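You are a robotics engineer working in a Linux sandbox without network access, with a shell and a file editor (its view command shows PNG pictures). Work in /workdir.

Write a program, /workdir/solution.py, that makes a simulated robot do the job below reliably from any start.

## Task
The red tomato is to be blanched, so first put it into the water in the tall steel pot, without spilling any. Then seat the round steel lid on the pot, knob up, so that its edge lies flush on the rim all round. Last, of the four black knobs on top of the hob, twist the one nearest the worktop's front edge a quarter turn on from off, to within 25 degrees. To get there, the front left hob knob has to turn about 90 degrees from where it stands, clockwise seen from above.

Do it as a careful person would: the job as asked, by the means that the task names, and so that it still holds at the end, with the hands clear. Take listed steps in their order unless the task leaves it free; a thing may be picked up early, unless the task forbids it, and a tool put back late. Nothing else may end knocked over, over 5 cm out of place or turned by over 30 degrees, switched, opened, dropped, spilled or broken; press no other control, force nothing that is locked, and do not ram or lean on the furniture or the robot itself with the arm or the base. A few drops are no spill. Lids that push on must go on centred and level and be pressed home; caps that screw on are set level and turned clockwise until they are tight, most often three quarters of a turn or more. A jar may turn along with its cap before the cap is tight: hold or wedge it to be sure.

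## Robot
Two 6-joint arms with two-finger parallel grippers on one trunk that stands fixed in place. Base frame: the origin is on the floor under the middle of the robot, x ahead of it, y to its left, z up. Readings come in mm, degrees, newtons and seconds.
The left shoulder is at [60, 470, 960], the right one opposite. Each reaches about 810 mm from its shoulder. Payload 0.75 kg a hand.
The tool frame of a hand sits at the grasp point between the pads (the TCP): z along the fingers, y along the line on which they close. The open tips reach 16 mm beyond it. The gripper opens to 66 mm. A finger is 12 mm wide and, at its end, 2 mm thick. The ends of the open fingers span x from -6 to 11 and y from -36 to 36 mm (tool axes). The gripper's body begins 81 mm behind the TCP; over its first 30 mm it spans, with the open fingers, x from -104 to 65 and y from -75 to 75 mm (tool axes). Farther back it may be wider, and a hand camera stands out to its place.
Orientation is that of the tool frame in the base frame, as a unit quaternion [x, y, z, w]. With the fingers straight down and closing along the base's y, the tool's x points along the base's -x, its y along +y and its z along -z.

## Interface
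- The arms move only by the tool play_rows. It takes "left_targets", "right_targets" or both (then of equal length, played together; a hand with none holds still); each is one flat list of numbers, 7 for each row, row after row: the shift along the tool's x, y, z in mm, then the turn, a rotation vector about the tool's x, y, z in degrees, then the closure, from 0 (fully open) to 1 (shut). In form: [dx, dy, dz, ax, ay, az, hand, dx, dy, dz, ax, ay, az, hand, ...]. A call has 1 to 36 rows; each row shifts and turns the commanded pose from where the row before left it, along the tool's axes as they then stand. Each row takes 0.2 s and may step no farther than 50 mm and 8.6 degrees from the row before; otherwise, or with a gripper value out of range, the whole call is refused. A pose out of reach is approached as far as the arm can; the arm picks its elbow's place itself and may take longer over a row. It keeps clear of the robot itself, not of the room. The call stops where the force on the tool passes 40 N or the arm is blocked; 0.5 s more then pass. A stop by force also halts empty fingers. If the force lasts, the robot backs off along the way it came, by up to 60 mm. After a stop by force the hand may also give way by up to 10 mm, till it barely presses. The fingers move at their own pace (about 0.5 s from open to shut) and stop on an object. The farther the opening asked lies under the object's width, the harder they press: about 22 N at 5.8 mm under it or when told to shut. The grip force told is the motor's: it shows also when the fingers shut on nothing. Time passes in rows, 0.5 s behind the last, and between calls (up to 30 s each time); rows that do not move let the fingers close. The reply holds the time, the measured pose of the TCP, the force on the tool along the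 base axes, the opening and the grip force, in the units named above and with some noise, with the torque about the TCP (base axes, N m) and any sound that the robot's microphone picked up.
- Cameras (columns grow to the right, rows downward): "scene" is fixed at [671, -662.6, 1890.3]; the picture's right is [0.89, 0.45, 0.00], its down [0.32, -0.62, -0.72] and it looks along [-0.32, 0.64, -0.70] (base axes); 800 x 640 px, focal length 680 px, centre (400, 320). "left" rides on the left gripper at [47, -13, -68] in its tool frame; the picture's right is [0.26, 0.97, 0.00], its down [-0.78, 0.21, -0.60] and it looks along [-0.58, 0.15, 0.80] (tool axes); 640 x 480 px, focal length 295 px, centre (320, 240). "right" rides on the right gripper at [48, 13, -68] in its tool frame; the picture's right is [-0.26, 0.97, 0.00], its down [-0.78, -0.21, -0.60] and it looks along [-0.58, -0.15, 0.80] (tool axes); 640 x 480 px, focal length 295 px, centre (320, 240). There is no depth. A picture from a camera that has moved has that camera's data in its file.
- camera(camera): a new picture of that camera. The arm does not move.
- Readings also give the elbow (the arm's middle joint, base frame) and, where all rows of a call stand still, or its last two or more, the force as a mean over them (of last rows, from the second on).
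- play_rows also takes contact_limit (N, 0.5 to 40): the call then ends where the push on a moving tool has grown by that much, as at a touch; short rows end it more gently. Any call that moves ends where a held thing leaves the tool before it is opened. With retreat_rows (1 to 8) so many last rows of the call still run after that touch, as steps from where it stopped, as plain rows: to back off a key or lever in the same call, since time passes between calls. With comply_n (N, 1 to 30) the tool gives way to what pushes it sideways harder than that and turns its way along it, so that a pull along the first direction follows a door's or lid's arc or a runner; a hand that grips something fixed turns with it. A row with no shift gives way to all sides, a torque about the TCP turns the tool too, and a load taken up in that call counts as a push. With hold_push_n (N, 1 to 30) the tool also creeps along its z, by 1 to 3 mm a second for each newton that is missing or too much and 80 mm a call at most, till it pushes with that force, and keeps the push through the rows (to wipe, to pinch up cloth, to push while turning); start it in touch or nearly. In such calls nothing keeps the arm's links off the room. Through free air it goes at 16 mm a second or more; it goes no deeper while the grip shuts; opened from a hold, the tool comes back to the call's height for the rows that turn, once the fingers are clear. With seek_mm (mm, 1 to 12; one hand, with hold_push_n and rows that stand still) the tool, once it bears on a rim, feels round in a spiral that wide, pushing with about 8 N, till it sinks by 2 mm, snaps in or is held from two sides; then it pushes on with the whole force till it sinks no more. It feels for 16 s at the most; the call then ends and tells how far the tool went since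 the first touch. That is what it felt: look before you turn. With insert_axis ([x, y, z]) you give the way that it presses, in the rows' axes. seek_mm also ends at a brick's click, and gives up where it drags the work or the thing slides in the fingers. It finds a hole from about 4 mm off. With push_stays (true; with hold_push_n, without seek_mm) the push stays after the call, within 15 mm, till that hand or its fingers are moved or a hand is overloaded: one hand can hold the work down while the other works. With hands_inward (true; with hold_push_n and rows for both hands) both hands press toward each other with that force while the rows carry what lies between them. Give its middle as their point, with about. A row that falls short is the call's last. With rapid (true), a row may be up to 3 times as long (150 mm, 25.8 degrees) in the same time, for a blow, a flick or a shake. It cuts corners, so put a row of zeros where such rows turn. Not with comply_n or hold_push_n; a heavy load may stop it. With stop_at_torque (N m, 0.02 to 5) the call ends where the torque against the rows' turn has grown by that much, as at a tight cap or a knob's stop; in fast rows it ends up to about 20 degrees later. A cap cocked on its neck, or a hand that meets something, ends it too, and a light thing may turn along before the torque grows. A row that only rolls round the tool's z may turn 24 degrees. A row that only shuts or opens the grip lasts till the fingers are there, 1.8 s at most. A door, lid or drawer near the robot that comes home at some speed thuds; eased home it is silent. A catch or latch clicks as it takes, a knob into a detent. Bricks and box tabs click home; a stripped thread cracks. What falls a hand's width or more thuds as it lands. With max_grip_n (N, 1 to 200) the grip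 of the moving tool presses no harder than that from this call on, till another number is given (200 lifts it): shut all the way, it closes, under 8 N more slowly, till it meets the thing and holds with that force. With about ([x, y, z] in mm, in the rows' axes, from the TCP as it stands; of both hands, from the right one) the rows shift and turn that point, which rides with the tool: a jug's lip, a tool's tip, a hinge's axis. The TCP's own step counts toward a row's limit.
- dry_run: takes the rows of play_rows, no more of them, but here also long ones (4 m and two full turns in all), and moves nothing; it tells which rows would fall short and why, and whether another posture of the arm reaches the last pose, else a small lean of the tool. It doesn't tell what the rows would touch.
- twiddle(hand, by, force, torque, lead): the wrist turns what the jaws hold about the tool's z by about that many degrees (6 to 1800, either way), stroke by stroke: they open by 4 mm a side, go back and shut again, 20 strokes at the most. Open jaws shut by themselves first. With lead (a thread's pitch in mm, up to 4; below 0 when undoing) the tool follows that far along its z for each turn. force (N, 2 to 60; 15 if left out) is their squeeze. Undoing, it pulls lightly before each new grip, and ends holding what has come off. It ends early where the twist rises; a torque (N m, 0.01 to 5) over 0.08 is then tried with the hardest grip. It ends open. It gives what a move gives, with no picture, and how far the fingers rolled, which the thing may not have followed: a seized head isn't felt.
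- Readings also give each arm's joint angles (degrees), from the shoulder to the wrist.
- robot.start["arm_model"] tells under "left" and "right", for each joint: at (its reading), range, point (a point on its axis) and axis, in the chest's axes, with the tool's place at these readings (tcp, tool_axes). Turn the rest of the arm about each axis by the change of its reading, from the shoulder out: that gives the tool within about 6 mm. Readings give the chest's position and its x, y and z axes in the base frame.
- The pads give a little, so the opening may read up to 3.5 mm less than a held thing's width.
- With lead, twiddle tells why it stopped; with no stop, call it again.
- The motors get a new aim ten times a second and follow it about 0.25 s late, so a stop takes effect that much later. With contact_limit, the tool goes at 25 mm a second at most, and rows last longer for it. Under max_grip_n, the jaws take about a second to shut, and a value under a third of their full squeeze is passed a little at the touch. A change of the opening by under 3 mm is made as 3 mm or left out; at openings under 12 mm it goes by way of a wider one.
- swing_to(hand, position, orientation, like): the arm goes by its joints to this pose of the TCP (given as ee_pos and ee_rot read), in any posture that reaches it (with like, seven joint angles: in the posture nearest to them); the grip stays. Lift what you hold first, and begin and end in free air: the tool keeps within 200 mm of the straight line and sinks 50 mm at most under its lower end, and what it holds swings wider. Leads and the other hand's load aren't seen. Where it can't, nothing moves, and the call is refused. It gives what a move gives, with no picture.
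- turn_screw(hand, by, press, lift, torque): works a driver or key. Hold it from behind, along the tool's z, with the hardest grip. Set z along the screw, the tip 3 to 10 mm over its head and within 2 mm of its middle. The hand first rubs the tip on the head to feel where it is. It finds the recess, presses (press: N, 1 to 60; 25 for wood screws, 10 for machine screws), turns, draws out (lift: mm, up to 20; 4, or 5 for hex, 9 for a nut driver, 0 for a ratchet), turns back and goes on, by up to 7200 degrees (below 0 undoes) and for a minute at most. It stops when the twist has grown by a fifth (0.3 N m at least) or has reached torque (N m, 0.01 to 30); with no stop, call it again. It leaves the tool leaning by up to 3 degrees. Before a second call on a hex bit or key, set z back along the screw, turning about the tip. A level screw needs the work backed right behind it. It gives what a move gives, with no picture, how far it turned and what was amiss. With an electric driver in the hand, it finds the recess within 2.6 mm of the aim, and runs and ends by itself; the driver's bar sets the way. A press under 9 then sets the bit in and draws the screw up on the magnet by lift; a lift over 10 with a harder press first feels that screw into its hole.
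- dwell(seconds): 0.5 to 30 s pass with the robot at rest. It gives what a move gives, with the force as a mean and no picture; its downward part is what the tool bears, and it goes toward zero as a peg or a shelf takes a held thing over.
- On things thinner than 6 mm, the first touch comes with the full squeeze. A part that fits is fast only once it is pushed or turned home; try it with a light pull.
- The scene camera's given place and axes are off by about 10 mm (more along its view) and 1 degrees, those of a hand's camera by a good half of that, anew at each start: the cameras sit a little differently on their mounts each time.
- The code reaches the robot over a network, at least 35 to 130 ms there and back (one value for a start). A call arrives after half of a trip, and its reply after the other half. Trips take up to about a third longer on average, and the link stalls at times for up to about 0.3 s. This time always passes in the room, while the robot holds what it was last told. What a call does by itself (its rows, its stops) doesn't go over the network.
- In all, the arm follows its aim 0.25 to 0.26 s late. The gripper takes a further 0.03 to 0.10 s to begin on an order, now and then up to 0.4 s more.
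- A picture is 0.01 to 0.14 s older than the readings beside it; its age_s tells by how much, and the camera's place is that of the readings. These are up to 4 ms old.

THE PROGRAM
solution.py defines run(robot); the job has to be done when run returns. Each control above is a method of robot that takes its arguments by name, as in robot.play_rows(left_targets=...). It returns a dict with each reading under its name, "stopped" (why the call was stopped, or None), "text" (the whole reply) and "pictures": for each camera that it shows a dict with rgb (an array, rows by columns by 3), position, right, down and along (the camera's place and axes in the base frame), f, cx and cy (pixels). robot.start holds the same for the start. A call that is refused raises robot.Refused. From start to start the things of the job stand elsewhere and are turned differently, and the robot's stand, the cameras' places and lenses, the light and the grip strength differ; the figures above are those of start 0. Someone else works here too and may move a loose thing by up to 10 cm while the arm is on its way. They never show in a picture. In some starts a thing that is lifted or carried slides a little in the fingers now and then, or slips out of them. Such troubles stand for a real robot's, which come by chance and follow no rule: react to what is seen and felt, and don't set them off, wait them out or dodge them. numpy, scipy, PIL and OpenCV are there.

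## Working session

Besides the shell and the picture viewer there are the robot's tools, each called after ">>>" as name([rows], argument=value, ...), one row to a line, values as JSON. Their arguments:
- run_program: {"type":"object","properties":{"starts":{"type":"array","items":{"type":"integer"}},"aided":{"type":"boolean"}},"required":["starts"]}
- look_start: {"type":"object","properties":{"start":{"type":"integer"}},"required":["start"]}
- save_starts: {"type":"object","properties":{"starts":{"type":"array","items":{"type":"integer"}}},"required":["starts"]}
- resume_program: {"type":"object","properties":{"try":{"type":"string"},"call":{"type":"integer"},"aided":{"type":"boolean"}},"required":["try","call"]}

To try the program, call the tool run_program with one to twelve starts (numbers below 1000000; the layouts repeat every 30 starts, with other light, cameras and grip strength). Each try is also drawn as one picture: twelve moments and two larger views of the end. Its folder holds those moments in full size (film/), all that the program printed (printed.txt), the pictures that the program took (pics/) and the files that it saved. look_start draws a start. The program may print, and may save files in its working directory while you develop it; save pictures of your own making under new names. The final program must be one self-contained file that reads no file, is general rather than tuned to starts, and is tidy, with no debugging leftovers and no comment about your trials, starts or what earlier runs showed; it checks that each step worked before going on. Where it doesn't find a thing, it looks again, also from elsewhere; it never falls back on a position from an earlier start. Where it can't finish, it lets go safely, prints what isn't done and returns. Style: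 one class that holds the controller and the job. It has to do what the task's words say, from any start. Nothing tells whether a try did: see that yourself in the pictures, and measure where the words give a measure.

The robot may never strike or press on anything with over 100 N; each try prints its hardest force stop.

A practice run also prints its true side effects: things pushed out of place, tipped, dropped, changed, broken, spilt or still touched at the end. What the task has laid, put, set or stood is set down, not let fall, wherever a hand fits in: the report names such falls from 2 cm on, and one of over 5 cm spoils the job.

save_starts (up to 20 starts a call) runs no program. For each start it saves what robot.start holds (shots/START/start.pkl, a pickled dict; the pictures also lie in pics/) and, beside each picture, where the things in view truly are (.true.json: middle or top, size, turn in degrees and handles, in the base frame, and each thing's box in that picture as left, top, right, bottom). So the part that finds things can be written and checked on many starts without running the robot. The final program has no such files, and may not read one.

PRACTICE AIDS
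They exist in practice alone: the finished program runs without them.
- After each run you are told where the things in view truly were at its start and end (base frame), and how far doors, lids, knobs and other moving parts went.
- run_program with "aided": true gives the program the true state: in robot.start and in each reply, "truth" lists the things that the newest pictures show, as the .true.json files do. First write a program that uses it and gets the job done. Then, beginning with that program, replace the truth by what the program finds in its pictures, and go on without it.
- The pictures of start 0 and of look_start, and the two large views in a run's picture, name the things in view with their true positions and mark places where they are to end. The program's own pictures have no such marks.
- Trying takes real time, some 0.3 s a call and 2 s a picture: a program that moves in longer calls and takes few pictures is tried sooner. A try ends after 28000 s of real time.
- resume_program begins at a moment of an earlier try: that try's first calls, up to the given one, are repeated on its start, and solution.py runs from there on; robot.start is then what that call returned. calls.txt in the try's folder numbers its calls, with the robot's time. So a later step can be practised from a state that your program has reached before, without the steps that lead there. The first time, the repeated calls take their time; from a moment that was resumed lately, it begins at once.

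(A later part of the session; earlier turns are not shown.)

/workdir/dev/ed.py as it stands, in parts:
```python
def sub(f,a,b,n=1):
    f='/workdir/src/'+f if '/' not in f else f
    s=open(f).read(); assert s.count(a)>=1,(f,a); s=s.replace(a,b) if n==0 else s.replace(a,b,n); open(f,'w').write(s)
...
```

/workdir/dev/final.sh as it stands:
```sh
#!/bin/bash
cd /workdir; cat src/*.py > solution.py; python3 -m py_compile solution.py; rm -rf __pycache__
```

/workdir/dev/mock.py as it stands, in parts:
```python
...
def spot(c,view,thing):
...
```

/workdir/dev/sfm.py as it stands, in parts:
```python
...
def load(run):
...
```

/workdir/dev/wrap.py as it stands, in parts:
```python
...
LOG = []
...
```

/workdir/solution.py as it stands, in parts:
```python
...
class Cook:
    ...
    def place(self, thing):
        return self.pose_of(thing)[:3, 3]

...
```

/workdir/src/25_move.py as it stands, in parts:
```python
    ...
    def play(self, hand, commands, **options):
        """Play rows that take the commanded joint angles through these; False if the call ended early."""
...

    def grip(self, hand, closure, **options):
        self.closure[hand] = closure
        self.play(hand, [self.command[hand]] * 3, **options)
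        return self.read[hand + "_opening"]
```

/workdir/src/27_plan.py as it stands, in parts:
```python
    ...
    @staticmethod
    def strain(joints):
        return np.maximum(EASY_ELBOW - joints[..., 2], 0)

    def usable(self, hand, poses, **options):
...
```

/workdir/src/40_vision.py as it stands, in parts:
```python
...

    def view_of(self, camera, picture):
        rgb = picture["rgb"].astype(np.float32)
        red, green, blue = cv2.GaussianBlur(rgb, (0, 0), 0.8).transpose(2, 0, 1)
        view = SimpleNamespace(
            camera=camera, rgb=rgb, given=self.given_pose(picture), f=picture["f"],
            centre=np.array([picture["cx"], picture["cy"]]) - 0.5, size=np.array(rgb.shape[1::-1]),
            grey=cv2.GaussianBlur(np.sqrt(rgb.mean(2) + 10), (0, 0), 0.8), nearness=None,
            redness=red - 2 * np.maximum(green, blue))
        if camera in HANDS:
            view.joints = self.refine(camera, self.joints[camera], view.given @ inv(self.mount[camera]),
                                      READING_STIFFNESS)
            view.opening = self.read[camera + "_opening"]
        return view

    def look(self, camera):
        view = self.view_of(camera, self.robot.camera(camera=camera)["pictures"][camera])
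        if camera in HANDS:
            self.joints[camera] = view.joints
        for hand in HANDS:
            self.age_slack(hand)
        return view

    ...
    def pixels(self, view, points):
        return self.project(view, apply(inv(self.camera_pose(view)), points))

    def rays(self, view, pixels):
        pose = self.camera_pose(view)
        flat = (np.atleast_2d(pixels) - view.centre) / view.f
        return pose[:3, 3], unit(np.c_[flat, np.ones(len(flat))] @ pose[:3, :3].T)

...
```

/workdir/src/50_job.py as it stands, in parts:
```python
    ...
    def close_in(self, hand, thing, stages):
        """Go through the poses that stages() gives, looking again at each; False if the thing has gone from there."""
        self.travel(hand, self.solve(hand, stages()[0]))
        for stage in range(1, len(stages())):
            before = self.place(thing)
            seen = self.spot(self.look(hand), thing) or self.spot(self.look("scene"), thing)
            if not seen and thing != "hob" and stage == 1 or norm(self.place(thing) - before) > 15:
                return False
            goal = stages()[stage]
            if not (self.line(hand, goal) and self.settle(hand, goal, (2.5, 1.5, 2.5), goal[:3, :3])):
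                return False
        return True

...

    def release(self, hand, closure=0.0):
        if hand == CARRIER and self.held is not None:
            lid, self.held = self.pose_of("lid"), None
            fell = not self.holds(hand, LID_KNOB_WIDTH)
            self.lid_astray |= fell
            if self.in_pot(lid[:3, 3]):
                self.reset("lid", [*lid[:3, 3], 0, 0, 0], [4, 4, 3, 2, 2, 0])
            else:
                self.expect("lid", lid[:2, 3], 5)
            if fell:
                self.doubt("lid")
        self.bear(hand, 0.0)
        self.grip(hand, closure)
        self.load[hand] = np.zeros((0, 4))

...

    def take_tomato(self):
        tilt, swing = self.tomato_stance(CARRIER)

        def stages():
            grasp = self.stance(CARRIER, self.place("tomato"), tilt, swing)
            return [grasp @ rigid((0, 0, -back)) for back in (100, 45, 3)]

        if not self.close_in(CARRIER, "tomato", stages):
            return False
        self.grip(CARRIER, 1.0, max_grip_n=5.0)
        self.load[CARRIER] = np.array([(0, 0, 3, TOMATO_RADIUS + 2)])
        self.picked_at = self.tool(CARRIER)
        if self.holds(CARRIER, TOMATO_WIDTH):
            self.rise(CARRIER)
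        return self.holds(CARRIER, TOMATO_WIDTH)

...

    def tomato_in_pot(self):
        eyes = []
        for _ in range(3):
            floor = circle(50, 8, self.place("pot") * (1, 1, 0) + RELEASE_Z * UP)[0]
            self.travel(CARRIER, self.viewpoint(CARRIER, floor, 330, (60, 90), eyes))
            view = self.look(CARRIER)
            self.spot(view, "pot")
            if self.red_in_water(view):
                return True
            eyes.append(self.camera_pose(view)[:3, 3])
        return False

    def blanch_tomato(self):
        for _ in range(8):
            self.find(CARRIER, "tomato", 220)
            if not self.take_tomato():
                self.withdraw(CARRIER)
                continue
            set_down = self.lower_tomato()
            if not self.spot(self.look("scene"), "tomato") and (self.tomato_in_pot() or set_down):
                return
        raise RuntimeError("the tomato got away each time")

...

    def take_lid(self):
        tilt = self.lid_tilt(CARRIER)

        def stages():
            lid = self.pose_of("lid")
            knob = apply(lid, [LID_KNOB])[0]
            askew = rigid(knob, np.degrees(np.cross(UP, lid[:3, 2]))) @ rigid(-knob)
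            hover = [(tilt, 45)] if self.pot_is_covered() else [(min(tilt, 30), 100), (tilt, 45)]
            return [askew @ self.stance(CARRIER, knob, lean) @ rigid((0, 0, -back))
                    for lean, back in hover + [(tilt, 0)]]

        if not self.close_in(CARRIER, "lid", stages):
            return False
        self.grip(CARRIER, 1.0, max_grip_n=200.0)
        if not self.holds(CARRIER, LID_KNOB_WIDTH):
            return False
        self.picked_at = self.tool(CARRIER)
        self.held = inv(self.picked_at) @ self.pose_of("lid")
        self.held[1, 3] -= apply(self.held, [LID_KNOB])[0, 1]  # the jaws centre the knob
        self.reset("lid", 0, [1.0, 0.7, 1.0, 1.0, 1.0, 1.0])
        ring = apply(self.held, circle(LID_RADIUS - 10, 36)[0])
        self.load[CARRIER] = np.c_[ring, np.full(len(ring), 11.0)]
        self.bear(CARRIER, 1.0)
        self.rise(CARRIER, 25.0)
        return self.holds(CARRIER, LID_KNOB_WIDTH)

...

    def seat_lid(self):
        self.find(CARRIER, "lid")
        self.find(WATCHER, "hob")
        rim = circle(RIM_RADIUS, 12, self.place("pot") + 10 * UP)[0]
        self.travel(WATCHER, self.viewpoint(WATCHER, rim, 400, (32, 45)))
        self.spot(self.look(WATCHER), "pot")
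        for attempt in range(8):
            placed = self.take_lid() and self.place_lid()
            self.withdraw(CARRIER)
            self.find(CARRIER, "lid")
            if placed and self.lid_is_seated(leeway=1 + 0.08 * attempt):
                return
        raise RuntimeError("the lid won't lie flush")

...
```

View /workdir/runs/019_start69/film.png

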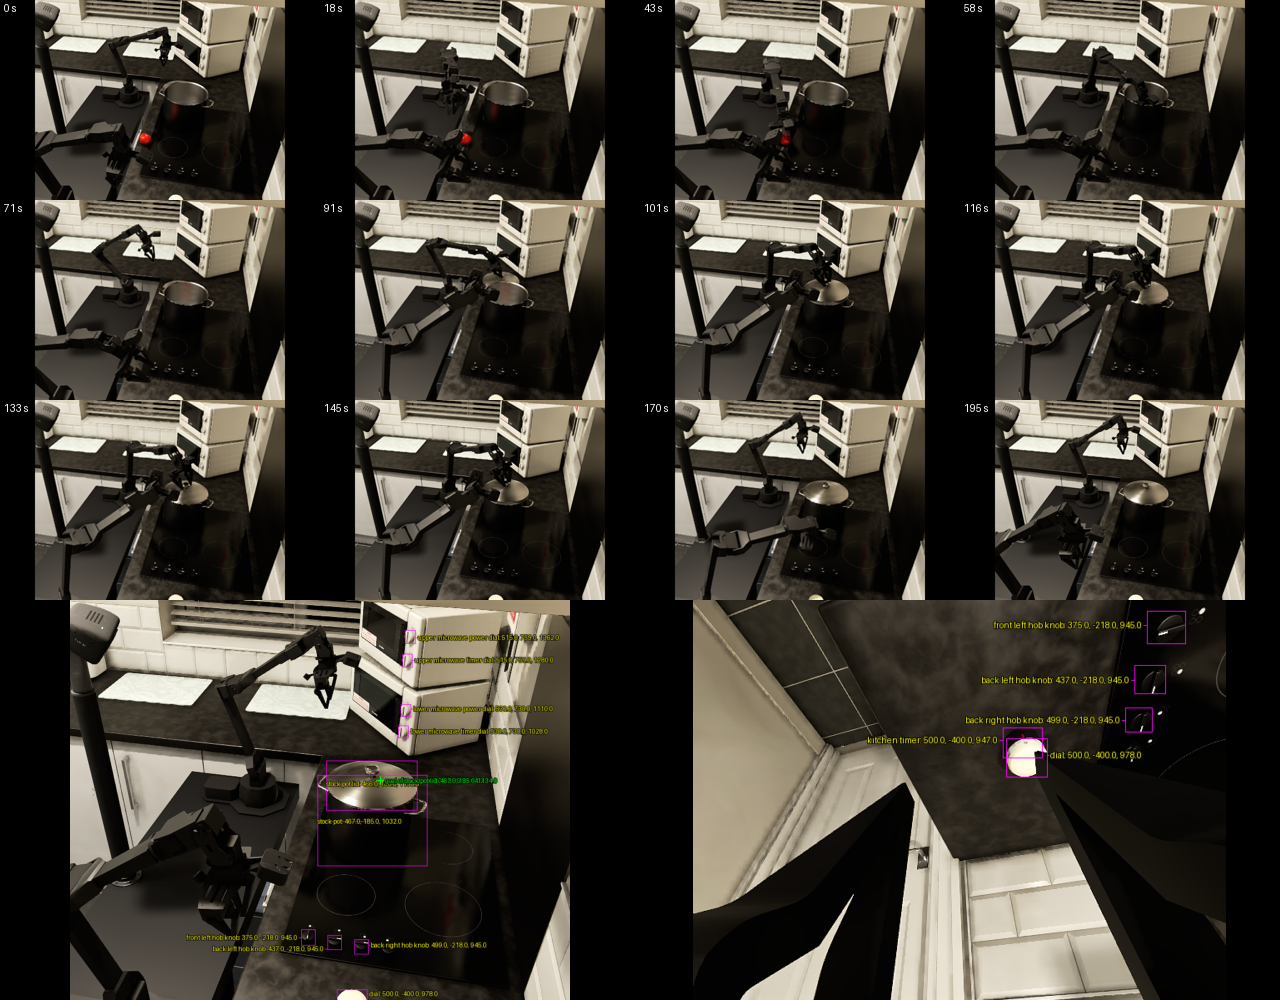

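```bash
cd /workdir && python3 - <<'EOF'
import pickle,glob,numpy as np,os
n=0
for d in sorted(glob.glob('runs/01*')):
    if not os.path.exists(d+'/log.pkl'): continue
    try: LOG,V=pickle.load(open(d+'/log.pkl','rb'))
    except Exception as e: continue
    n+=1
    g=None
    for i,l in enumerate(LOG):
        r=l[2]
        if l[1].get('max_grip_n') and 'clock' in r: g=r
        if r.get('stopped') and 'left the tool' in r['stopped']:
            nxt=[t for m in LOG[i+1:i+8] for t in m[2].get('truth',[]) if t['name']=='stock pot lid']
            print(d,i,'dt %.1f'%(r['clock']-g['clock']),'grip at',np.round(g['left_ee_pos']),'now',np.round(r['left_ee_pos']), nxt[0].get('centre') if nxt else None)
print(n)
EOF
du -sh runs; df -h /workdir | tail -1
```

```text
runs/011_start16 49 dt 7.3 grip at [454. 542. 985.] now [ 492.  532. 1132.] [470.0, 539.0, 960.0]
runs/011_start25 48 dt 7.9 grip at [450. 516. 985.] now [ 499.  503. 1164.] [477.0, 516.0, 960.0]
runs/018_start42 43 dt 3.4 grip at [520. 518. 982.] now [ 521.  519. 1056.] [522.0, 524.0, 960.0]
runs/019_start66 44 dt 6.9 grip at [420. 516. 986.] now [ 417.  533. 1139.] [419.0, 527.0, 960.0]
44
3.1G	runs
/dev/vda        252G  4.8G   77G   6% /
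```

```bash
cd /workdir && python3 - <<'EOF'
import sys; sys.path.insert(0,'dev'); sys.dont_write_bytecode=True
from ed import *
sub('50_job.py','if not seen and thing != "hob" and stage == 1 or norm(self.place(thing) - before) > 15:','missing = not seen and thing != "hob" and stage == 1\n            if missing or norm(self.place(thing) - before) > 15:')
sub('50_job.py','''    def release(self, hand, closure=0.0):
''','''    def release(self, hand, closure=0.0):
        """Open the hand, and note where the lid is left if it was in it."""
''')
sub('50_job.py','''    def take_tomato(self):
''','''    def take_tomato(self):
        """Grip the tomato gently and lift it; False if it isn't in the hand then."""
''')
sub('50_job.py','''    def tomato_in_pot(self):
''','''    def tomato_in_pot(self):
        """Whether the tomato shows in the water, looking in from up to three sides."""
''')
sub('50_job.py','''            if not self.spot(self.look("scene"), "tomato") and (self.tomato_in_pot() or set_down):
                return
''','''            if self.spot(self.look("scene"), "tomato"):
                continue  # it lies outside the pot
            if self.tomato_in_pot():
                return
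            if set_down:
                print("The tomato was let go on the pot's floor, but doesn't show through the water.")
                return
''')
sub('50_job.py','''    def take_lid(self):
''','''    def take_lid(self):
        """Grip the lid by its knob and lift it; False if it isn't in the hand then."""
''')
sub('50_job.py','''    def seat_lid(self):
''','''    def seat_lid(self):
        """One hand sets the lid on while the other one watches, anew until it lies flush."""
''')
sub('27_plan.py','''    def strain(joints):
''','''    def strain(joints):
        """How much straighter than is easy the elbow stands."""
''')
sub('40_vision.py','''    def view_of(self, camera, picture):
''','''    def view_of(self, camera, picture):
        """A picture made ready for fitting, with the arm's posture if it comes from a hand."""
''')
sub('40_vision.py','''    def rays(self, view, pixels):
''','''    def rays(self, view, pixels):
        """The camera's place, and the directions in which it sees these pixels."""
''')
sub('25_move.py','''    def grip(self, hand, closure, **options):
        self.closure[hand] = closure
        self.play(hand, [self.command[hand]] * 3, **options)
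        return self.read[hand + "_opening"]
''','''    def grip(self, hand, closure, **options):
        self.closure[hand] = closure
        self.play(hand, [self.command[hand]] * 3, **options)
''')
EOF
grep -n "self.grip(" src/*.py; ./dev/mk.sh; export OMP_NUM_THREADS=1 OPENBLAS_NUM_THREADS=1; printf '4 latetomato\n28 sliptomato latelid\n' | xargs -P 2 -L 1 timeout 500 python3 dev/mock.py; ./dev/final.sh; awk 'length>120{print FILENAME": "FNR": "length}' solution.py; grep -n "#" solution.py | cut -c1-150; tail -42 solution.py
```

```text
src/50_job.py:40:        self.grip(hand, closure)
src/50_job.py:82:        self.grip(CARRIER, 1.0, max_grip_n=5.0)
src/50_job.py:159:        self.grip(CARRIER, 1.0, max_grip_n=200.0)
src/50_job.py:265:        self.grip(hand, 0.25)
src/50_job.py:272:            self.grip(hand, 1.0, max_grip_n=200.0)
EVENT latetomato ['4', 'latetomato'] t109 tom [-25. -38. 965.] lid [-0.4  0.3  4. ] ang90 stops 1 calls 45 {'left': np.float64(66.0), 'right': np.float64(49.5)} mock5286
EVENT sliptomato EVENT latelid ['28', 'sliptomato', 'latelid'] t163 tom [  7.  -7. 965.] lid [-0.3  0.2  4. ] ang90 stops 2 calls 68 {'left': np.float64(66.0), 'right': np.float64(49.5)} mock5287
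20:CARRIER, WATCHER = HANDS  # the pot stands on the left arm's side
21:JOINTS = [0, 1, 3, 4, 5, 6]  # the six readings that belong to real joints
24:# Sizes of the things. Each thing's frame lies on its upright axis: the hob's on the
25:# glass under its front knob, the pot's in its rim, the lid's in its edge.
28:HOB_DOTS = np.array([(-3.3, 43.8, 0), (66.6, 44.0, 0)])  # printed beside the first two knobs
29:POINTER = np.linspace((7, 0, 21), (14, 0, 21), 8)  # the white bar on the knob, when it is off
32:SEATED_Z = RIM_Z + 4.0  # of the lid's edge on the rim
34:LID_SLOPE = 25.0  # of its dome, at the edge
35:STEEPEST_ON_LID = 62.0  # the hand's tilt at which its camera still clears the dome
36:TOMATO_WIDTH, LID_KNOB_WIDTH, KNOB_WIDTH = 57.0, 37.0, 30.0  # as the jaws read them
38:RELEASE_Z = 972.0  # the tomato's middle just above the pot's floor
39:KNOB_GRIP_HEIGHT = 22.0  # of the tool point over the hob
40:LOW_THINGS_Z = 990.0  # all that stands about, but for the pot, is lower than this
41:# Faces of the back wall and of the microwave in the hob's frame, as (x, y, offset) of their outward normals.
45:# Straight edges of a fingertip as its hand's camera sees them; y counts from the pad.
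49:# Balls (x, y, z, radius) that cover forearm, wrist and hand, by link; each has a twin at -y.
57:# The joints' working range: short of their stops, and of a straight elbow.
59:EASY_ELBOW = 54.0  # with a straighter elbow, the joints' friction can read as a push that stops the arm
61:# Friction and sag hold each joint off its command, the shoulder the more the farther the wrist is out.
62:LAG = np.array([(-0.08, 0.35, -0.6, -0.12, -0.35, -0.12), (0.08, 0.7, -0.25, 0.12, 0.0, 0.12)])  # falling, rising
64:LID_SAG = 0.05  # degrees that a joint gives under the lid, for each mm that a degree of it lifts the tool
65:DEAD_STEP = np.array([0.03, 0.08, 0.08, 0.1, 0.1, 0.2])  # smaller changes aren't worth a move
66:READING_STIFFNESS = 6.0  # weight of the joint readings against the reading of the tool's pose
68:# Where each part lies in the filter's state.
72:SLACK = np.array([0.7, 0.7, 0.7, 0.17, 0.17, 0.17])  # what the arm model doesn't explain
135:        self.weight = dict.fromkeys(HANDS, 0.0)  # what each hand bears, in lids
146:        self.held = None  # the lid's pose in the tool's frame, while it is in the hand
148:        self.lid_astray = False  # once it has fallen or gone missing, it may lie askew
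149:        self.load = {hand: np.zeros((0, 4)) for hand in HANDS}  # balls round what a hand holds
153:    # ------------------------------------------------------------ kinematics
235:    # ---------------------------------------------------------------- moving
351:    # -------------------------------------------------------------- planning
519:            bending = np.maximum(high - deep + 1, 0)[:, 2] * (self.strain(deep) > 6)  # on the way out
569:    # ------------------------------------------------------------ the filter
678:    # ---------------------------------------------------------------- seeing
844:        if thing == "lid":  # from low down, its dome hides the far edge
907:            return False  # the rim of the open pot
948:            for dent in (1.0, 0.03, 0.06, 0.08, 0.1):  # what hides the tomato only bites into its outline
1003:    # -------------------------------------------------------------- handling
1054:    # ------------------------------------------------------------ the survey
1071:    # ------------------------------------------------------------ the tomato
1136:                continue  # it lies outside the pot
1144:    # --------------------------------------------------------------- the lid
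1165:        self.held[1, 3] -= apply(self.held, [LID_KNOB])[0, 1]  # the jaws centre the knob
1247:    # -------------------------------------------------------------- the knob
1300:    # --------------------------------------------------------------- the job
            angle = angle if seen is None else seen
            if abs(angle - 90) < 13:
                if seen is None:
                    print("The knob was turned, but its pointer couldn't be read.")
                return
        raise RuntimeError("the knob stands at %.0f degrees" % angle)

    # --------------------------------------------------------------- the job

    def succeeds(self, action, *arguments):
        """Carry out an action; if it can't be finished, say why."""
        try:
            action(*arguments)
        except (RuntimeError, np.linalg.LinAlgError, self.robot.Refused) as trouble:
            print("Trouble: %s." % trouble)
            return False
        return True

    def let_go(self):
        """Set down what is still in the hand, if possible where it was picked up, and open both."""
        if len(self.load[CARRIER]) and self.read[CARRIER + "_opening"] > 10:
            self.succeeds(self.travel, CARRIER, self.solve(CARRIER, rigid(50 * UP) @ self.picked_at), 22.0, True)
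            tool = self.tool(CARRIER)
            self.succeeds(self.line, CARRIER, rigid((self.picked_at - tool)[2, 3] * UP) @ tool, 6.0)
        for hand in HANDS:
            self.succeeds(self.withdraw, hand)

    def work(self):
        steps = [(self.blanch_tomato, "putting the tomato into the pot"), (self.seat_lid, "seating the lid"),
                 (self.turn_knob, "turning the knob")]
        if self.succeeds(self.survey):
            while steps and self.succeeds(steps[0][0]):
                del steps[0]
        if steps:
            self.let_go()
            print("Not done: %s." % ", ".join(name for _, name in steps))
        for hand in HANDS:
            self.succeeds(self.park, hand)


def run(robot):
    Cook(robot).work()
```

>>> run_program(starts=[118,128,124,119,115,106,120,121,111,109,101,122])

```text
start 118: the program ran to its end; ended at 205 s after 113 calls; force stops 4, the hardest at 40 N; side effects: none; picture: runs/020_start118/film.png
truly, at the start (base frame, mm): tomato middle [494.0, -89.0, 955.0], turned -91.0 degrees; stock pot middle [620.0, 133.0, 1032.0], turned 9.0 degrees; stock pot lid middle [613.0, 469.0, 960.0], turned 86.0 degrees; front left hob knob middle [575.0, -268.0, 945.0], turned to 0.0 degrees (shut 0.0, open 165.0); dial middle [700.0, -450.0, 978.0], turned to 0.0 degrees (shut 0.0, open 355.0); back left hob knob middle [637.0, -268.0, 945.0], turned to 0.0 degrees (shut 0.0, open 165.0)
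truly, at the end (base frame, mm): stock pot middle [620.0, 133.0, 1032.0], turned 9.0 degrees; stock pot lid middle [619.0, 134.0, 1150.0], turned 60.0 degrees; front left hob knob middle [575.0, -268.0, 945.0], turned to 91.5 degrees (shut 0.0, open 165.0)
truly, parts that move: front left hob knob turns from 0 (shut) to 165 (open) degrees: 0 at the start, 0 to 91.5 on the way, 91.5 at the end; dial turns from 0 (shut) to 355 (open) degrees: 0 at the start, 0 to 0 on the way, 0 at the end; back left hob knob turns from 0 (shut) to 165 (open) degrees: 0 at the start, 0 to 0 on the way, 0 at the end; upper microwave timer dial turns from 0 (shut) to 300 (open) degrees: 0 at the start, 0 to 0 on the way, 0 at the end; lower microwave power dial turns from 0 (shut) to 180 (open) degrees: 180 at the start, 180 to 180 on the way, 180 at the end; lower microwave timer dial turns from 0 (shut) to 300 (open) degrees: 0 at the start, 0 to 0 on the way, 0 at the end; upper microwave power dial turns from 0 (shut) to 180 (open) degrees: 180 at the start, 180 to 180 on the way, 180 at the end; back right hob knob turns from 0 (shut) to 165 (open) degrees: 0 at the start, 0 to 0 on the way, 0 at the end

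start 128: the program ran to its end; ended at 185 s after 92 calls; force stops 0; side effects: none; picture: runs/020_start128/film.png
truly, at the start (base frame, mm): tomato middle [494.0, -39.0, 955.0], turned -91.0 degrees; stock pot middle [623.0, 137.0, 1032.0], turned 169.0 degrees; stock pot lid middle [570.0, 480.0, 960.0], turned -90.0 degrees; front left hob knob middle [575.0, -218.0, 945.0], turned to 0.0 degrees (shut 0.0, open 165.0); dial middle [700.0, -400.0, 978.0], turned to 0.0 degrees (shut 0.0, open 355.0)
truly, at the end (base frame, mm): stock pot middle [623.0, 137.0, 1032.0], turned 169.0 degrees; stock pot lid middle [622.0, 137.0, 1150.0], turned -122.0 degrees; front left hob knob middle [575.0, -218.0, 945.0], turned to 90.2 degrees (shut 0.0, open 165.0)
truly, parts that move: front left hob knob turns from 0 (shut) to 165 (open) degrees: 0 at the start, 0 to 90.2 on the way, 90.2 at the end; dial turns from 0 (shut) to 355 (open) degrees: 0 at the start, 0 to 0 on the way, 0 at the end; lower microwave power dial turns from 0 (shut) to 180 (open) degrees: 180 at the start, 180 to 180 on the way, 180 at the end; upper microwave timer dial turns from 0 (shut) to 300 (open) degrees: 0 at the start, 0 to 0 on the way, 0 at the end; back left hob knob turns from 0 (shut) to 165 (open) degrees: 0 at the start, 0 to 0 on the way, 0 at the end; lower microwave timer dial turns from 0 (shut) to 300 (open) degrees: 0 at the start, 0 to 0 on the way, 0 at the end; back right hob knob turns from 0 (shut) to 165 (open) degrees: 0 at the start, 0 to 0 on the way, 0 at the end; oven temperature dial turns from 0 (shut) to 240 (open) degrees: 0 at the start, 0 to 0 on the way, 0 at the end

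start 124: the program ran to its end; ended at 159 s after 87 calls; force stops 0; side effects: none; picture: runs/020_start124/film.png
truly, at the start (base frame, mm): tomato middle [394.0, -39.0, 955.0], turned -91.0 degrees; stock pot middle [605.0, 121.0, 1032.0], turned -98.0 degrees; stock pot lid middle [537.0, 500.0, 960.0], turned -103.0 degrees; front left hob knob middle [475.0, -218.0, 945.0], turned to 0.0 degrees (shut 0.0, open 165.0); dial middle [600.0, -400.0, 978.0], turned to 0.0 degrees (shut 0.0, open 355.0); kitchen timer middle [600.0, -400.0, 947.0], turned -90.0 degrees; back left hob knob middle [537.0, -218.0, 945.0], turned to 0.0 degrees (shut 0.0, open 165.0); lower microwave power dial middle [630.0, 730.0, 1110.0], turned to 180.0 degrees (shut 0.0, open 180.0); oven function dial middle [360.0, 197.0, 836.0], turned to 0.0 degrees (shut 0.0, open 180.0); lower microwave timer dial middle [630.0, 730.0, 1028.0], turned to 0.0 degrees (shut 0.0, open 300.0); back right hob knob middle [599.0, -218.0, 945.0], turned to 0.0 degrees (shut 0.0, open 165.0)
truly, at the end (base frame, mm): stock pot middle [605.0, 121.0, 1032.0], turned -98.0 degrees; stock pot lid middle [605.0, 121.0, 1150.0], turned -139.0 degrees; front left hob knob middle [475.0, -218.0, 945.0], turned to 89.3 degrees (shut 0.0, open 165.0); dial middle [600.0, -400.0, 978.0], turned to 0.0 degrees (shut 0.0, open 355.0); kitchen timer middle [600.0, -400.0, 947.0], turned -90.0 degrees; lower microwave power dial middle [630.0, 730.0, 1110.0], turned to 180.0 degrees (shut 0.0, open 180.0)
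truly, parts that move: front left hob knob turns from 0 (shut) to 165 (open) degrees: 0 at the start, 0 to 89.3 on the way, 89.3 at the end; dial turns from 0 (shut) to 355 (open) degrees: 0 at the start, 0 to 0 on the way, 0 at the end; back left hob knob turns from 0 (shut) to 165 (open) degrees: 0 at the start, 0 to 0 on the way, 0 at the end; lower microwave power dial turns from 0 (shut) to 180 (open) degrees: 180 at the start, 180 to 180 on the way, 180 at the end; oven function dial turns from 0 (shut) to 180 (open) degrees: 0 at the start, 0 to 0 on the way, 0 at the end; lower microwave timer dial turns from 0 (shut) to 300 (open) degrees: 0 at the start, 0 to 0 on the way, 0 at the end; back right hob knob turns from 0 (shut) to 165 (open) degrees: 0 at the start, 0 to 0 on the way, 0 at the end; upper microwave power dial turns from 0 (shut) to 180 (open) degrees: 180 at the start, 180 to 180 on the way, 180 at the end

start 119: the program ran to its end; ended at 177 s after 89 calls; force stops 0; side effects: none; picture: runs/020_start119/film.png
truly, at the start (base frame, mm): tomato middle [494.0, -39.0, 955.0], turned -91.0 degrees; stock pot middle [625.0, 175.0, 1032.0], turned -94.0 degrees; stock pot lid middle [570.0, 480.0, 960.0], turned -90.0 degrees; front left hob knob middle [575.0, -218.0, 945.0], turned to 0.0 degrees (shut 0.0, open 165.0); dial middle [700.0, -400.0, 978.0], turned to 0.0 degrees (shut 0.0, open 355.0)
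truly, at the end (base frame, mm): stock pot middle [625.0, 175.0, 1032.0], turned -94.0 degrees; stock pot lid middle [624.0, 175.0, 1150.0], turned -119.0 degrees; front left hob knob middle [575.0, -218.0, 945.0], turned to 89.8 degrees (shut 0.0, open 165.0)
truly, parts that move: front left hob knob turns from 0 (shut) to 165 (open) degrees: 0 at the start, 0 to 89.8 on the way, 89.8 at the end; dial turns from 0 (shut) to 355 (open) degrees: 0 at the start, 0 to 0 on the way, 0 at the end; lower microwave power dial turns from 0 (shut) to 180 (open) degrees: 180 at the start, 180 to 180 on the way, 180 at the end; back left hob knob turns from 0 (shut) to 165 (open) degrees: 0 at the start, 0 to 0 on the way, 0 at the end; lower microwave timer dial turns from 0 (shut) to 300 (open) degrees: 0 at the start, 0 to 0 on the way, 0 at the end; lower microwave door turns from 0 (shut) to 100 (open) degrees: 0 at the start, 0 to 0 on the way, 0 at the end; oven temperature dial turns from 0 (shut) to 240 (open) degrees: 0 at the start, 0 to 0 on the way, 0 at the end; back right hob knob turns from 0 (shut) to 165 (open) degrees: 0 at the start, 0 to 0 on the way, 0 at the end

start 115: the program ran to its end; ended at 165 s after 86 calls; force stops 0; side effects: none; picture: runs/020_start115/film.png
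truly, at the start (base frame, mm): tomato middle [394.0, -39.0, 955.0], turned -91.0 degrees; stock pot middle [606.0, 202.0, 1032.0], turned 83.0 degrees; stock pot lid middle [449.0, 522.0, 960.0], turned -86.0 degrees; front left hob knob middle [475.0, -218.0, 945.0], turned to 0.0 degrees (shut 0.0, open 165.0); dial middle [600.0, -400.0, 978.0], turned to 0.0 degrees (shut 0.0, open 355.0); kitchen timer middle [600.0, -400.0, 947.0], turned -90.0 degrees; back left hob knob middle [537.0, -218.0, 945.0], turned to 0.0 degrees (shut 0.0, open 165.0); lower microwave power dial middle [630.0, 730.0, 1110.0], turned to 180.0 degrees (shut 0.0, open 180.0); oven function dial middle [360.0, 197.0, 836.0], turned to 0.0 degrees (shut 0.0, open 180.0); lower microwave timer dial middle [630.0, 730.0, 1028.0], turned to 0.0 degrees (shut 0.0, open 300.0); back right hob knob middle [599.0, -218.0, 945.0], turned to 0.0 degrees (shut 0.0, open 165.0); upper microwave timer dial middle [615.0, 759.0, 1280.0], turned to 0.0 degrees (shut 0.0, open 300.0)
truly, at the end (base frame, mm): stock pot middle [606.0, 202.0, 1032.0], turned 83.0 degrees; stock pot lid middle [605.0, 202.0, 1150.0], turned -120.0 degrees; front left hob knob middle [475.0, -218.0, 945.0], turned to 89.6 degrees (shut 0.0, open 165.0); dial middle [600.0, -400.0, 978.0], turned to 0.0 degrees (shut 0.0, open 355.0); kitchen timer middle [600.0, -400.0, 947.0], turned -90.0 degrees; upper microwave timer dial middle [615.0, 759.0, 1280.0], turned to 0.0 degrees (shut 0.0, open 300.0); lower microwave power dial middle [630.0, 730.0, 1110.0], turned to 180.0 degrees (shut 0.0, open 180.0); upper microwave power dial middle [615.0, 759.0, 1362.0], turned to 180.0 degrees (shut 0.0, open 180.0)
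truly, parts that move: front left hob knob turns from 0 (shut) to 165 (open) degrees: 0 at the start, 0 to 89.6 on the way, 89.6 at the end; dial turns from 0 (shut) to 355 (open) degrees: 0 at the start, 0 to 0 on the way, 0 at the end; back left hob knob turns from 0 (shut) to 165 (open) degrees: 0 at the start, 0 to 0 on the way, 0 at the end; lower microwave power dial turns from 0 (shut) to 180 (open) degrees: 180 at the start, 180 to 180 on the way, 180 at the end; oven function dial turns from 0 (shut) to 180 (open) degrees: 0 at the start, 0 to 0 on the way, 0 at the end; lower microwave timer dial turns from 0 (shut) to 300 (open) degrees: 0 at the start, 0 to 0 on the way, 0 at the end; back right hob knob turns from 0 (shut) to 165 (open) degrees: 0 at the start, 0 to 0 on the way, 0 at the end; upper microwave timer dial turns from 0 (shut) to 300 (open) degrees: 0 at the start, 0 to 0 on the way, 0 at the end

start 106: the program ran to its end; ended at 154 s after 83 calls; force stops 0; side effects: none; picture: runs/020_start106/film.png
truly, at the start (base frame, mm): tomato middle [394.0, -39.0, 955.0], turned -91.0 degrees; stock pot middle [594.0, 204.0, 1032.0], turned 125.0 degrees; stock pot lid middle [455.0, 540.0, 960.0], turned -89.0 degrees; front left hob knob middle [475.0, -218.0, 945.0], turned to 0.0 degrees (shut 0.0, open 165.0); dial middle [600.0, -400.0, 978.0], turned to 0.0 degrees (shut 0.0, open 355.0); kitchen timer middle [600.0, -400.0, 947.0], turned -90.0 degrees; back left hob knob middle [537.0, -218.0, 945.0], turned to 0.0 degrees (shut 0.0, open 165.0); lower microwave power dial middle [630.0, 730.0, 1110.0], turned to 180.0 degrees (shut 0.0, open 180.0); oven function dial middle [360.0, 197.0, 836.0],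 turned to 0.0 degrees (shut 0.0, open 180.0); lower microwave timer dial middle [630.0, 730.0, 1028.0], turned to 0.0 degrees (shut 0.0, open 300.0); back right hob knob middle [599.0, -218.0, 945.0], turned to 0.0 degrees (shut 0.0, open 165.0)
truly, at the end (base frame, mm): stock pot middle [594.0, 204.0, 1032.0], turned 125.0 degrees; stock pot lid middle [593.0, 205.0, 1150.0], turned -125.0 degrees; front left hob knob middle [475.0, -218.0, 945.0], turned to 89.5 degrees (shut 0.0, open 165.0); dial middle [600.0, -400.0, 978.0], turned to 0.0 degrees (shut 0.0, open 355.0); kitchen timer middle [600.0, -400.0, 947.0], turned -90.0 degrees; back left hob knob middle [537.0, -218.0, 945.0], turned to 0.0 degrees (shut 0.0, open 165.0)
truly, parts that move: front left hob knob turns from 0 (shut) to 165 (open) degrees: 0 at the start, 0 to 89.5 on the way, 89.5 at the end; dial turns from 0 (shut) to 355 (open) degrees: 0 at the start, 0 to 0 on the way, 0 at the end; back left hob knob turns from 0 (shut) to 165 (open) degrees: 0 at the start, 0 to 0 on the way, 0 at the end; lower microwave power dial turns from 0 (shut) to 180 (open) degrees: 180 at the start, 180 to 180 on the way, 180 at the end; oven function dial turns from 0 (shut) to 180 (open) degrees: 0 at the start, 0 to 0 on the way, 0 at the end; lower microwave timer dial turns from 0 (shut) to 300 (open) degrees: 0 at the start, 0 to 0 on the way, 0 at the end; back right hob knob turns from 0 (shut) to 165 (open) degrees: 0 at the start, 0 to 0 on the way, 0 at the end; upper microwave timer dial turns from 0 (shut) to 300 (open) degrees: 0 at the start, 0 to 0 on the way, 0 at the end

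start 120: the program ran to its end; ended at 158 s after 89 calls; force stops 0; side effects: none; picture: runs/020_start120/film.png
truly, at the start (base frame, mm): tomato middle [294.0, 161.0, 955.0], turned -91.0 degrees; stock pot middle [461.0, 353.0, 1032.0], turned 175.0 degrees; stock pot lid middle [411.0, 726.0, 960.0], turned 107.0 degrees; front left hob knob middle [375.0, -18.0, 945.0], turned to 0.0 degrees (shut 0.0, open 165.0); dial middle [500.0, -200.0, 978.0], turned to 0.0 degrees (shut 0.0, open 355.0); kitchen timer middle [500.0, -200.0, 947.0], turned -90.0 degrees; oven glove middle [239.0, 225.0, 767.0], turned -90.0 degrees
truly, at the end (base frame, mm): stock pot middle [461.0, 353.0, 1032.0], turned 175.0 degrees; stock pot lid middle [460.0, 354.0, 1150.0], turned 62.0 degrees; front left hob knob middle [375.0, -18.0, 945.0], turned to 89.7 degrees (shut 0.0, open 165.0); dial middle [500.0, -200.0, 978.0], turned to 0.0 degrees (shut 0.0, open 355.0); kitchen timer middle [500.0, -200.0, 947.0], turned -90.0 degrees
truly, parts that move: front left hob knob turns from 0 (shut) to 165 (open) degrees: 0 at the start, 0 to 89.7 on the way, 89.7 at the end; dial turns from 0 (shut) to 355 (open) degrees: 0 at the start, 0 to 0 on the way, 0 at the end; lower microwave timer dial turns from 0 (shut) to 300 (open) degrees: 0 at the start, 0 to 0 on the way, 0 at the end; back left hob knob turns from 0 (shut) to 165 (open) degrees: 0 at the start, 0 to 0 on the way, 0 at the end; back right hob knob turns from 0 (shut) to 165 (open) degrees: 0 at the start, 0 to 0 on the way, 0 at the end; front right hob knob turns from 0 (shut) to 165 (open) degrees: 0 at the start, 0 to 0 on the way, 0 at the end; oven temperature dial turns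 from 0 (shut) to 240 (open) degrees: 0 at the start, 0 to 0 on the way, 0 at the end; oven door turns from 0 (shut) to 88 (open) degrees: -0 at the start, -0 to -0 on the way, -0 at the end

start 121: the program ran to its end; ended at 168 s after 88 calls; force stops 0; side effects: none; picture: runs/020_start121/film.png
truly, at the start (base frame, mm): tomato middle [344.0, 211.0, 955.0], turned -91.0 degrees; stock pot middle [580.0, 417.0, 1032.0], turned -173.0 degrees; stock pot lid middle [499.0, 743.0, 960.0], turned -171.0 degrees; front left hob knob middle [425.0, 32.0, 945.0], turned to 0.0 degrees (shut 0.0, open 165.0); oven function dial middle [310.0, 447.0, 836.0], turned to 0.0 degrees (shut 0.0, open 180.0); oven glove middle [289.0, 275.0, 767.0], turned -90.0 degrees; dial middle [550.0, -150.0, 978.0], turned to 0.0 degrees (shut 0.0, open 355.0)
truly, at the end (base frame, mm): stock pot middle [580.0, 417.0, 1032.0], turned -173.0 degrees; stock pot lid middle [579.0, 416.0, 1150.0], turned 152.0 degrees; front left hob knob middle [425.0, 32.0, 945.0], turned to 89.6 degrees (shut 0.0, open 165.0)
truly, parts that move: front left hob knob turns from 0 (shut) to 165 (open) degrees: 0 at the start, 0 to 89.6 on the way, 89.6 at the end; oven function dial turns from 0 (shut) to 180 (open) degrees: 0 at the start, 0 to 0 on the way, 0 at the end; dial turns from 0 (shut) to 355 (open) degrees: 0 at the start, 0 to 0 on the way, 0 at the end; lower microwave power dial turns from 0 (shut) to 180 (open) degrees: 180 at the start, 180 to 180 on the way, 180 at the end; lower microwave timer dial turns from 0 (shut) to 300 (open) degrees: 0 at the start, 0 to 0 on the way, 0 at the end; upper microwave timer dial turns from 0 (shut) to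 300 (open) degrees: 0 at the start, 0 to 0 on the way, 0 at the end; back left hob knob turns from 0 (shut) to 165 (open) degrees: 0 at the start, 0 to 0 on the way, 0 at the end; back right hob knob turns from 0 (shut) to 165 (open) degrees: 0 at the start, 0 to 0 on the way, 0 at the end

start 111: the program ran to its end; ended at 165 s after 94 calls; force stops 0; side effects: none; picture: runs/020_start111/film.png
truly, at the start (base frame, mm): tomato middle [294.0, 161.0, 955.0], turned -91.0 degrees; stock pot middle [507.0, 378.0, 1032.0], turned -161.0 degrees; stock pot lid middle [358.0, 733.0, 960.0], turned -163.0 degrees; front left hob knob middle [375.0, -18.0, 945.0], turned to 0.0 degrees (shut 0.0, open 165.0); oven function dial middle [260.0, 397.0, 836.0], turned to 0.0 degrees (shut 0.0, open 180.0); dial middle [500.0, -200.0, 978.0], turned to 0.0 degrees (shut 0.0, open 355.0); kitchen timer middle [500.0, -200.0, 947.0], turned -90.0 degrees; oven glove middle [239.0, 225.0, 767.0], turned -90.0 degrees
truly, at the end (base frame, mm): stock pot middle [507.0, 378.0, 1032.0], turned -161.0 degrees; stock pot lid middle [507.0, 378.0, 1150.0], turned 156.0 degrees; front left hob knob middle [375.0, -18.0, 945.0], turned to 90.8 degrees (shut 0.0, open 165.0); oven function dial middle [260.0, 397.0, 836.0], turned to 0.0 degrees (shut 0.0, open 180.0); dial middle [500.0, -200.0, 978.0], turned to 0.0 degrees (shut 0.0, open 355.0); kitchen timer middle [500.0, -200.0, 947.0], turned -90.0 degrees
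truly, parts that move: front left hob knob turns from 0 (shut) to 165 (open) degrees: 0 at the start, 0 to 90.8 on the way, 90.8 at the end; oven function dial turns from 0 (shut) to 180 (open) degrees: 0 at the start, 0 to 0 on the way, 0 at the end; dial turns from 0 (shut) to 355 (open) degrees: 0 at the start, 0 to 0 on the way, 0 at the end; lower microwave power dial turns from 0 (shut) to 180 (open) degrees: 180 at the start, 180 to 180 on the way, 180 at the end; lower microwave timer dial turns from 0 (shut) to 300 (open) degrees: 0 at the start, 0 to 0 on the way, 0 at the end; back left hob knob turns from 0 (shut) to 165 (open) degrees: 0 at the start, 0 to 0 on the way, 0 at the end; back right hob knob turns from 0 (shut) to 165 (open) degrees: 0 at the start, 0 to 0 on the way, 0 at the end; front right hob knob turns from 0 (shut) to 165 (open) degrees: 0 at the start, 0 to 0 on the way, 0 at the end

start 109: the program ran to its end; ended at 156 s after 88 calls; force stops 0; side effects: none; picture: runs/020_start109/film.png
truly, at the start (base frame, mm): tomato middle [294.0, -39.0, 955.0], turned -91.0 degrees; stock pot middle [409.0, 124.0, 1032.0], turned -1.0 degrees; stock pot lid middle [410.0, 527.0, 960.0], turned -23.0 degrees; front left hob knob middle [375.0, -218.0, 945.0], turned to 0.0 degrees (shut 0.0, open 165.0); dial middle [500.0, -400.0, 978.0], turned to 0.0 degrees (shut 0.0, open 355.0); kitchen timer middle [500.0, -400.0, 947.0], turned -90.0 degrees; lower microwave power dial middle [530.0, 730.0, 1110.0], turned to 180.0 degrees (shut 0.0, open 180.0); back left hob knob middle [437.0, -218.0, 945.0], turned to 0.0 degrees (shut 0.0, open 165.0); lower microwave timer dial middle [530.0, 730.0, 1028.0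], turned to 0.0 degrees (shut 0.0, open 300.0); upper microwave timer dial middle [515.0, 759.0, 1280.0], turned to 0.0 degrees (shut 0.0, open 300.0); back right hob knob middle [499.0, -218.0, 945.0], turned to 0.0 degrees (shut 0.0, open 165.0); front right hob knob middle [561.0, -218.0, 945.0], turned to 0.0 degrees (shut 0.0, open 165.0)
truly, at the end (base frame, mm): stock pot middle [409.0, 124.0, 1032.0], turned -1.0 degrees; stock pot lid middle [409.0, 125.0, 1150.0], turned -77.0 degrees; front left hob knob middle [375.0, -218.0, 945.0], turned to 89.3 degrees (shut 0.0, open 165.0); dial middle [500.0, -400.0, 978.0], turned to 0.0 degrees (shut 0.0, open 355.0); kitchen timer middle [500.0, -400.0, 947.0], turned -90.0 degrees; upper microwave timer dial middle [515.0, 759.0, 1280.0], turned to 0.0 degrees (shut 0.0, open 300.0); lower microwave power dial middle [530.0, 730.0, 1110.0], turned to 180.0 degrees (shut 0.0, open 180.0); lower microwave timer dial middle [530.0, 730.0, 1028.0], turned to 0.0 degrees (shut 0.0, open 300.0); back left hob knob middle [437.0, -218.0, 945.0], turned to 0.0 degrees (shut 0.0, open 165.0); back right hob knob middle [499.0, -218.0, 945.0], turned to 0.0 degrees (shut 0.0, open 165.0)
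truly, parts that move: front left hob knob turns from 0 (shut) to 165 (open) degrees: 0 at the start, 0 to 89.3 on the way, 89.3 at the end; dial turns from 0 (shut) to 355 (open) degrees: 0 at the start, 0 to 0 on the way, 0 at the end; lower microwave power dial turns from 0 (shut) to 180 (open) degrees: 180 at the start, 180 to 180 on the way, 180 at the end; back left hob knob turns from 0 (shut) to 165 (open) degrees: 0 at the start, 0 to 0 on the way, 0 at the end; lower microwave timer dial turns from 0 (shut) to 300 (open) degrees: 0 at the start, 0 to 0 on the way, 0 at the end; upper microwave timer dial turns from 0 (shut) to 300 (open) degrees: 0 at the start, 0 to 0 on the way, 0 at the end; back right hob knob turns from 0 (shut) to 165 (open) degrees: 0 at the start, 0 to 0 on the way, 0 at the end; front right hob knob turns from 0 (shut) to 165 (open) degrees: 0 at the start, 0 to 0 on the way, 0 at the end

start 101: the program ran to its end; ended at 147 s after 86 calls; force stops 0; side effects: none; picture: runs/020_start101/film.png
truly, at the start (base frame, mm): tomato middle [294.0, -39.0, 955.0], turned -91.0 degrees; stock pot middle [424.0, 145.0, 1032.0], turned 13.0 degrees; stock pot lid middle [393.0, 519.0, 960.0], turned 5.0 degrees; front left hob knob middle [375.0, -218.0, 945.0], turned to 0.0 degrees (shut 0.0, open 165.0); dial middle [500.0, -400.0, 978.0], turned to 0.0 degrees (shut 0.0, open 355.0); kitchen timer middle [500.0, -400.0, 947.0], turned -90.0 degrees; lower microwave power dial middle [530.0, 730.0, 1110.0], turned to 180.0 degrees (shut 0.0, open 180.0); back left hob knob middle [437.0, -218.0, 945.0], turned to 0.0 degrees (shut 0.0, open 165.0); lower microwave timer dial middle [530.0, 730.0,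 1028.0], turned to 0.0 degrees (shut 0.0, open 300.0); back right hob knob middle [499.0, -218.0, 945.0], turned to 0.0 degrees (shut 0.0, open 165.0); front right hob knob middle [561.0, -218.0, 945.0], turned to 0.0 degrees (shut 0.0, open 165.0); oven function dial middle [260.0, 197.0, 836.0], turned to 0.0 degrees (shut 0.0, open 180.0)
truly, at the end (base frame, mm): stock pot middle [424.0, 145.0, 1032.0], turned 13.0 degrees; stock pot lid middle [423.0, 146.0, 1150.0], turned -45.0 degrees; front left hob knob middle [375.0, -218.0, 945.0], turned to 89.7 degrees (shut 0.0, open 165.0); dial middle [500.0, -400.0, 978.0], turned to 0.0 degrees (shut 0.0, open 355.0); kitchen timer middle [500.0, -400.0, 947.0], turned -90.0 degrees; lower microwave power dial middle [530.0, 730.0, 1110.0], turned to 180.0 degrees (shut 0.0, open 180.0); lower microwave timer dial middle [530.0, 730.0, 1028.0], turned to 0.0 degrees (shut 0.0, open 300.0); back left hob knob middle [437.0, -218.0, 945.0], turned to 0.0 degrees (shut 0.0, open 165.0); back right hob knob middle [499.0, -218.0, 945.0], turned to 0.0 degrees (shut 0.0, open 165.0)
truly, parts that move: front left hob knob turns from 0 (shut) to 165 (open) degrees: 0 at the start, 0 to 89.7 on the way, 89.7 at the end; dial turns from 0 (shut) to 355 (open) degrees: 0 at the start, 0 to 0 on the way, 0 at the end; lower microwave power dial turns from 0 (shut) to 180 (open) degrees: 180 at the start, 180 to 180 on the way, 180 at the end; back left hob knob turns from 0 (shut) to 165 (open) degrees: 0 at the start, 0 to 0 on the way, 0 at the end; lower microwave timer dial turns from 0 (shut) to 300 (open) degrees: 0 at the start, 0 to 0 on the way, 0 at the end; back right hob knob turns from 0 (shut) to 165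 (open) degrees: 0 at the start, 0 to 0 on the way, 0 at the end; front right hob knob turns from 0 (shut) to 165 (open) degrees: 0 at the start, 0 to 0 on the way, 0 at the end; oven function dial turns from 0 (shut) to 180 (open) degrees: 0 at the start, 0 to 0 on the way, 0 at the end

start 122: the program ran to its end; ended at 144 s after 79 calls; force stops 0; side effects: none; picture: runs/020_start122/film.png
truly, at the start (base frame, mm): tomato middle [394.0, -39.0, 955.0], turned -91.0 degrees; stock pot middle [494.0, 161.0, 1032.0], turned -89.0 degrees; stock pot lid middle [513.0, 516.0, 960.0], turned 89.0 degrees; front left hob knob middle [475.0, -218.0, 945.0], turned to 0.0 degrees (shut 0.0, open 165.0); dial middle [600.0, -400.0, 978.0], turned to 0.0 degrees (shut 0.0, open 355.0); kitchen timer middle [600.0, -400.0, 947.0], turned -90.0 degrees; back left hob knob middle [537.0, -218.0, 945.0], turned to 0.0 degrees (shut 0.0, open 165.0); oven function dial middle [360.0, 197.0, 836.0], turned to 0.0 degrees (shut 0.0, open 180.0); lower microwave timer dial middle [630.0, 730.0, 1028.0], turned to 0.0 degrees (shut 0.0, open 300.0); back right hob knob middle [599.0, -218.0, 945.0], turned to 0.0 degrees (shut 0.0, open 165.0)
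truly, at the end (base frame, mm): stock pot middle [494.0, 161.0, 1032.0], turned -89.0 degrees; stock pot lid middle [494.0, 162.0, 1150.0], turned 48.0 degrees; front left hob knob middle [475.0, -218.0, 945.0], turned to 89.2 degrees (shut 0.0, open 165.0); dial middle [600.0, -400.0, 978.0], turned to 0.0 degrees (shut 0.0, open 355.0); kitchen timer middle [600.0, -400.0, 947.0], turned -90.0 degrees; back left hob knob middle [537.0, -218.0, 945.0], turned to 0.0 degrees (shut 0.0, open 165.0)
truly, parts that move: front left hob knob turns from 0 (shut) to 165 (open) degrees: 0 at the start, 0 to 89.2 on the way, 89.2 at the end; dial turns from 0 (shut) to 355 (open) degrees: 0 at the start, 0 to 0 on the way, 0 at the end; back left hob knob turns from 0 (shut) to 165 (open) degrees: 0 at the start, 0 to 0 on the way, 0 at the end; oven function dial turns from 0 (shut) to 180 (open) degrees: 0 at the start, 0 to 0 on the way, 0 at the end; lower microwave timer dial turns from 0 (shut) to 300 (open) degrees: 0 at the start, 0 to 0 on the way, 0 at the end; back right hob knob turns from 0 (shut) to 165 (open) degrees: 0 at the start, 0 to 0 on the way, 0 at the end; lower microwave power dial turns from 0 (shut) to 180 (open) degrees: 180 at the start, 180 to 180 on the way, 180 at the end; front right hob knob turns from 0 (shut) to 165 (open) degrees: 0 at the start, 0 to 0 on the way, 0 at the end
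```

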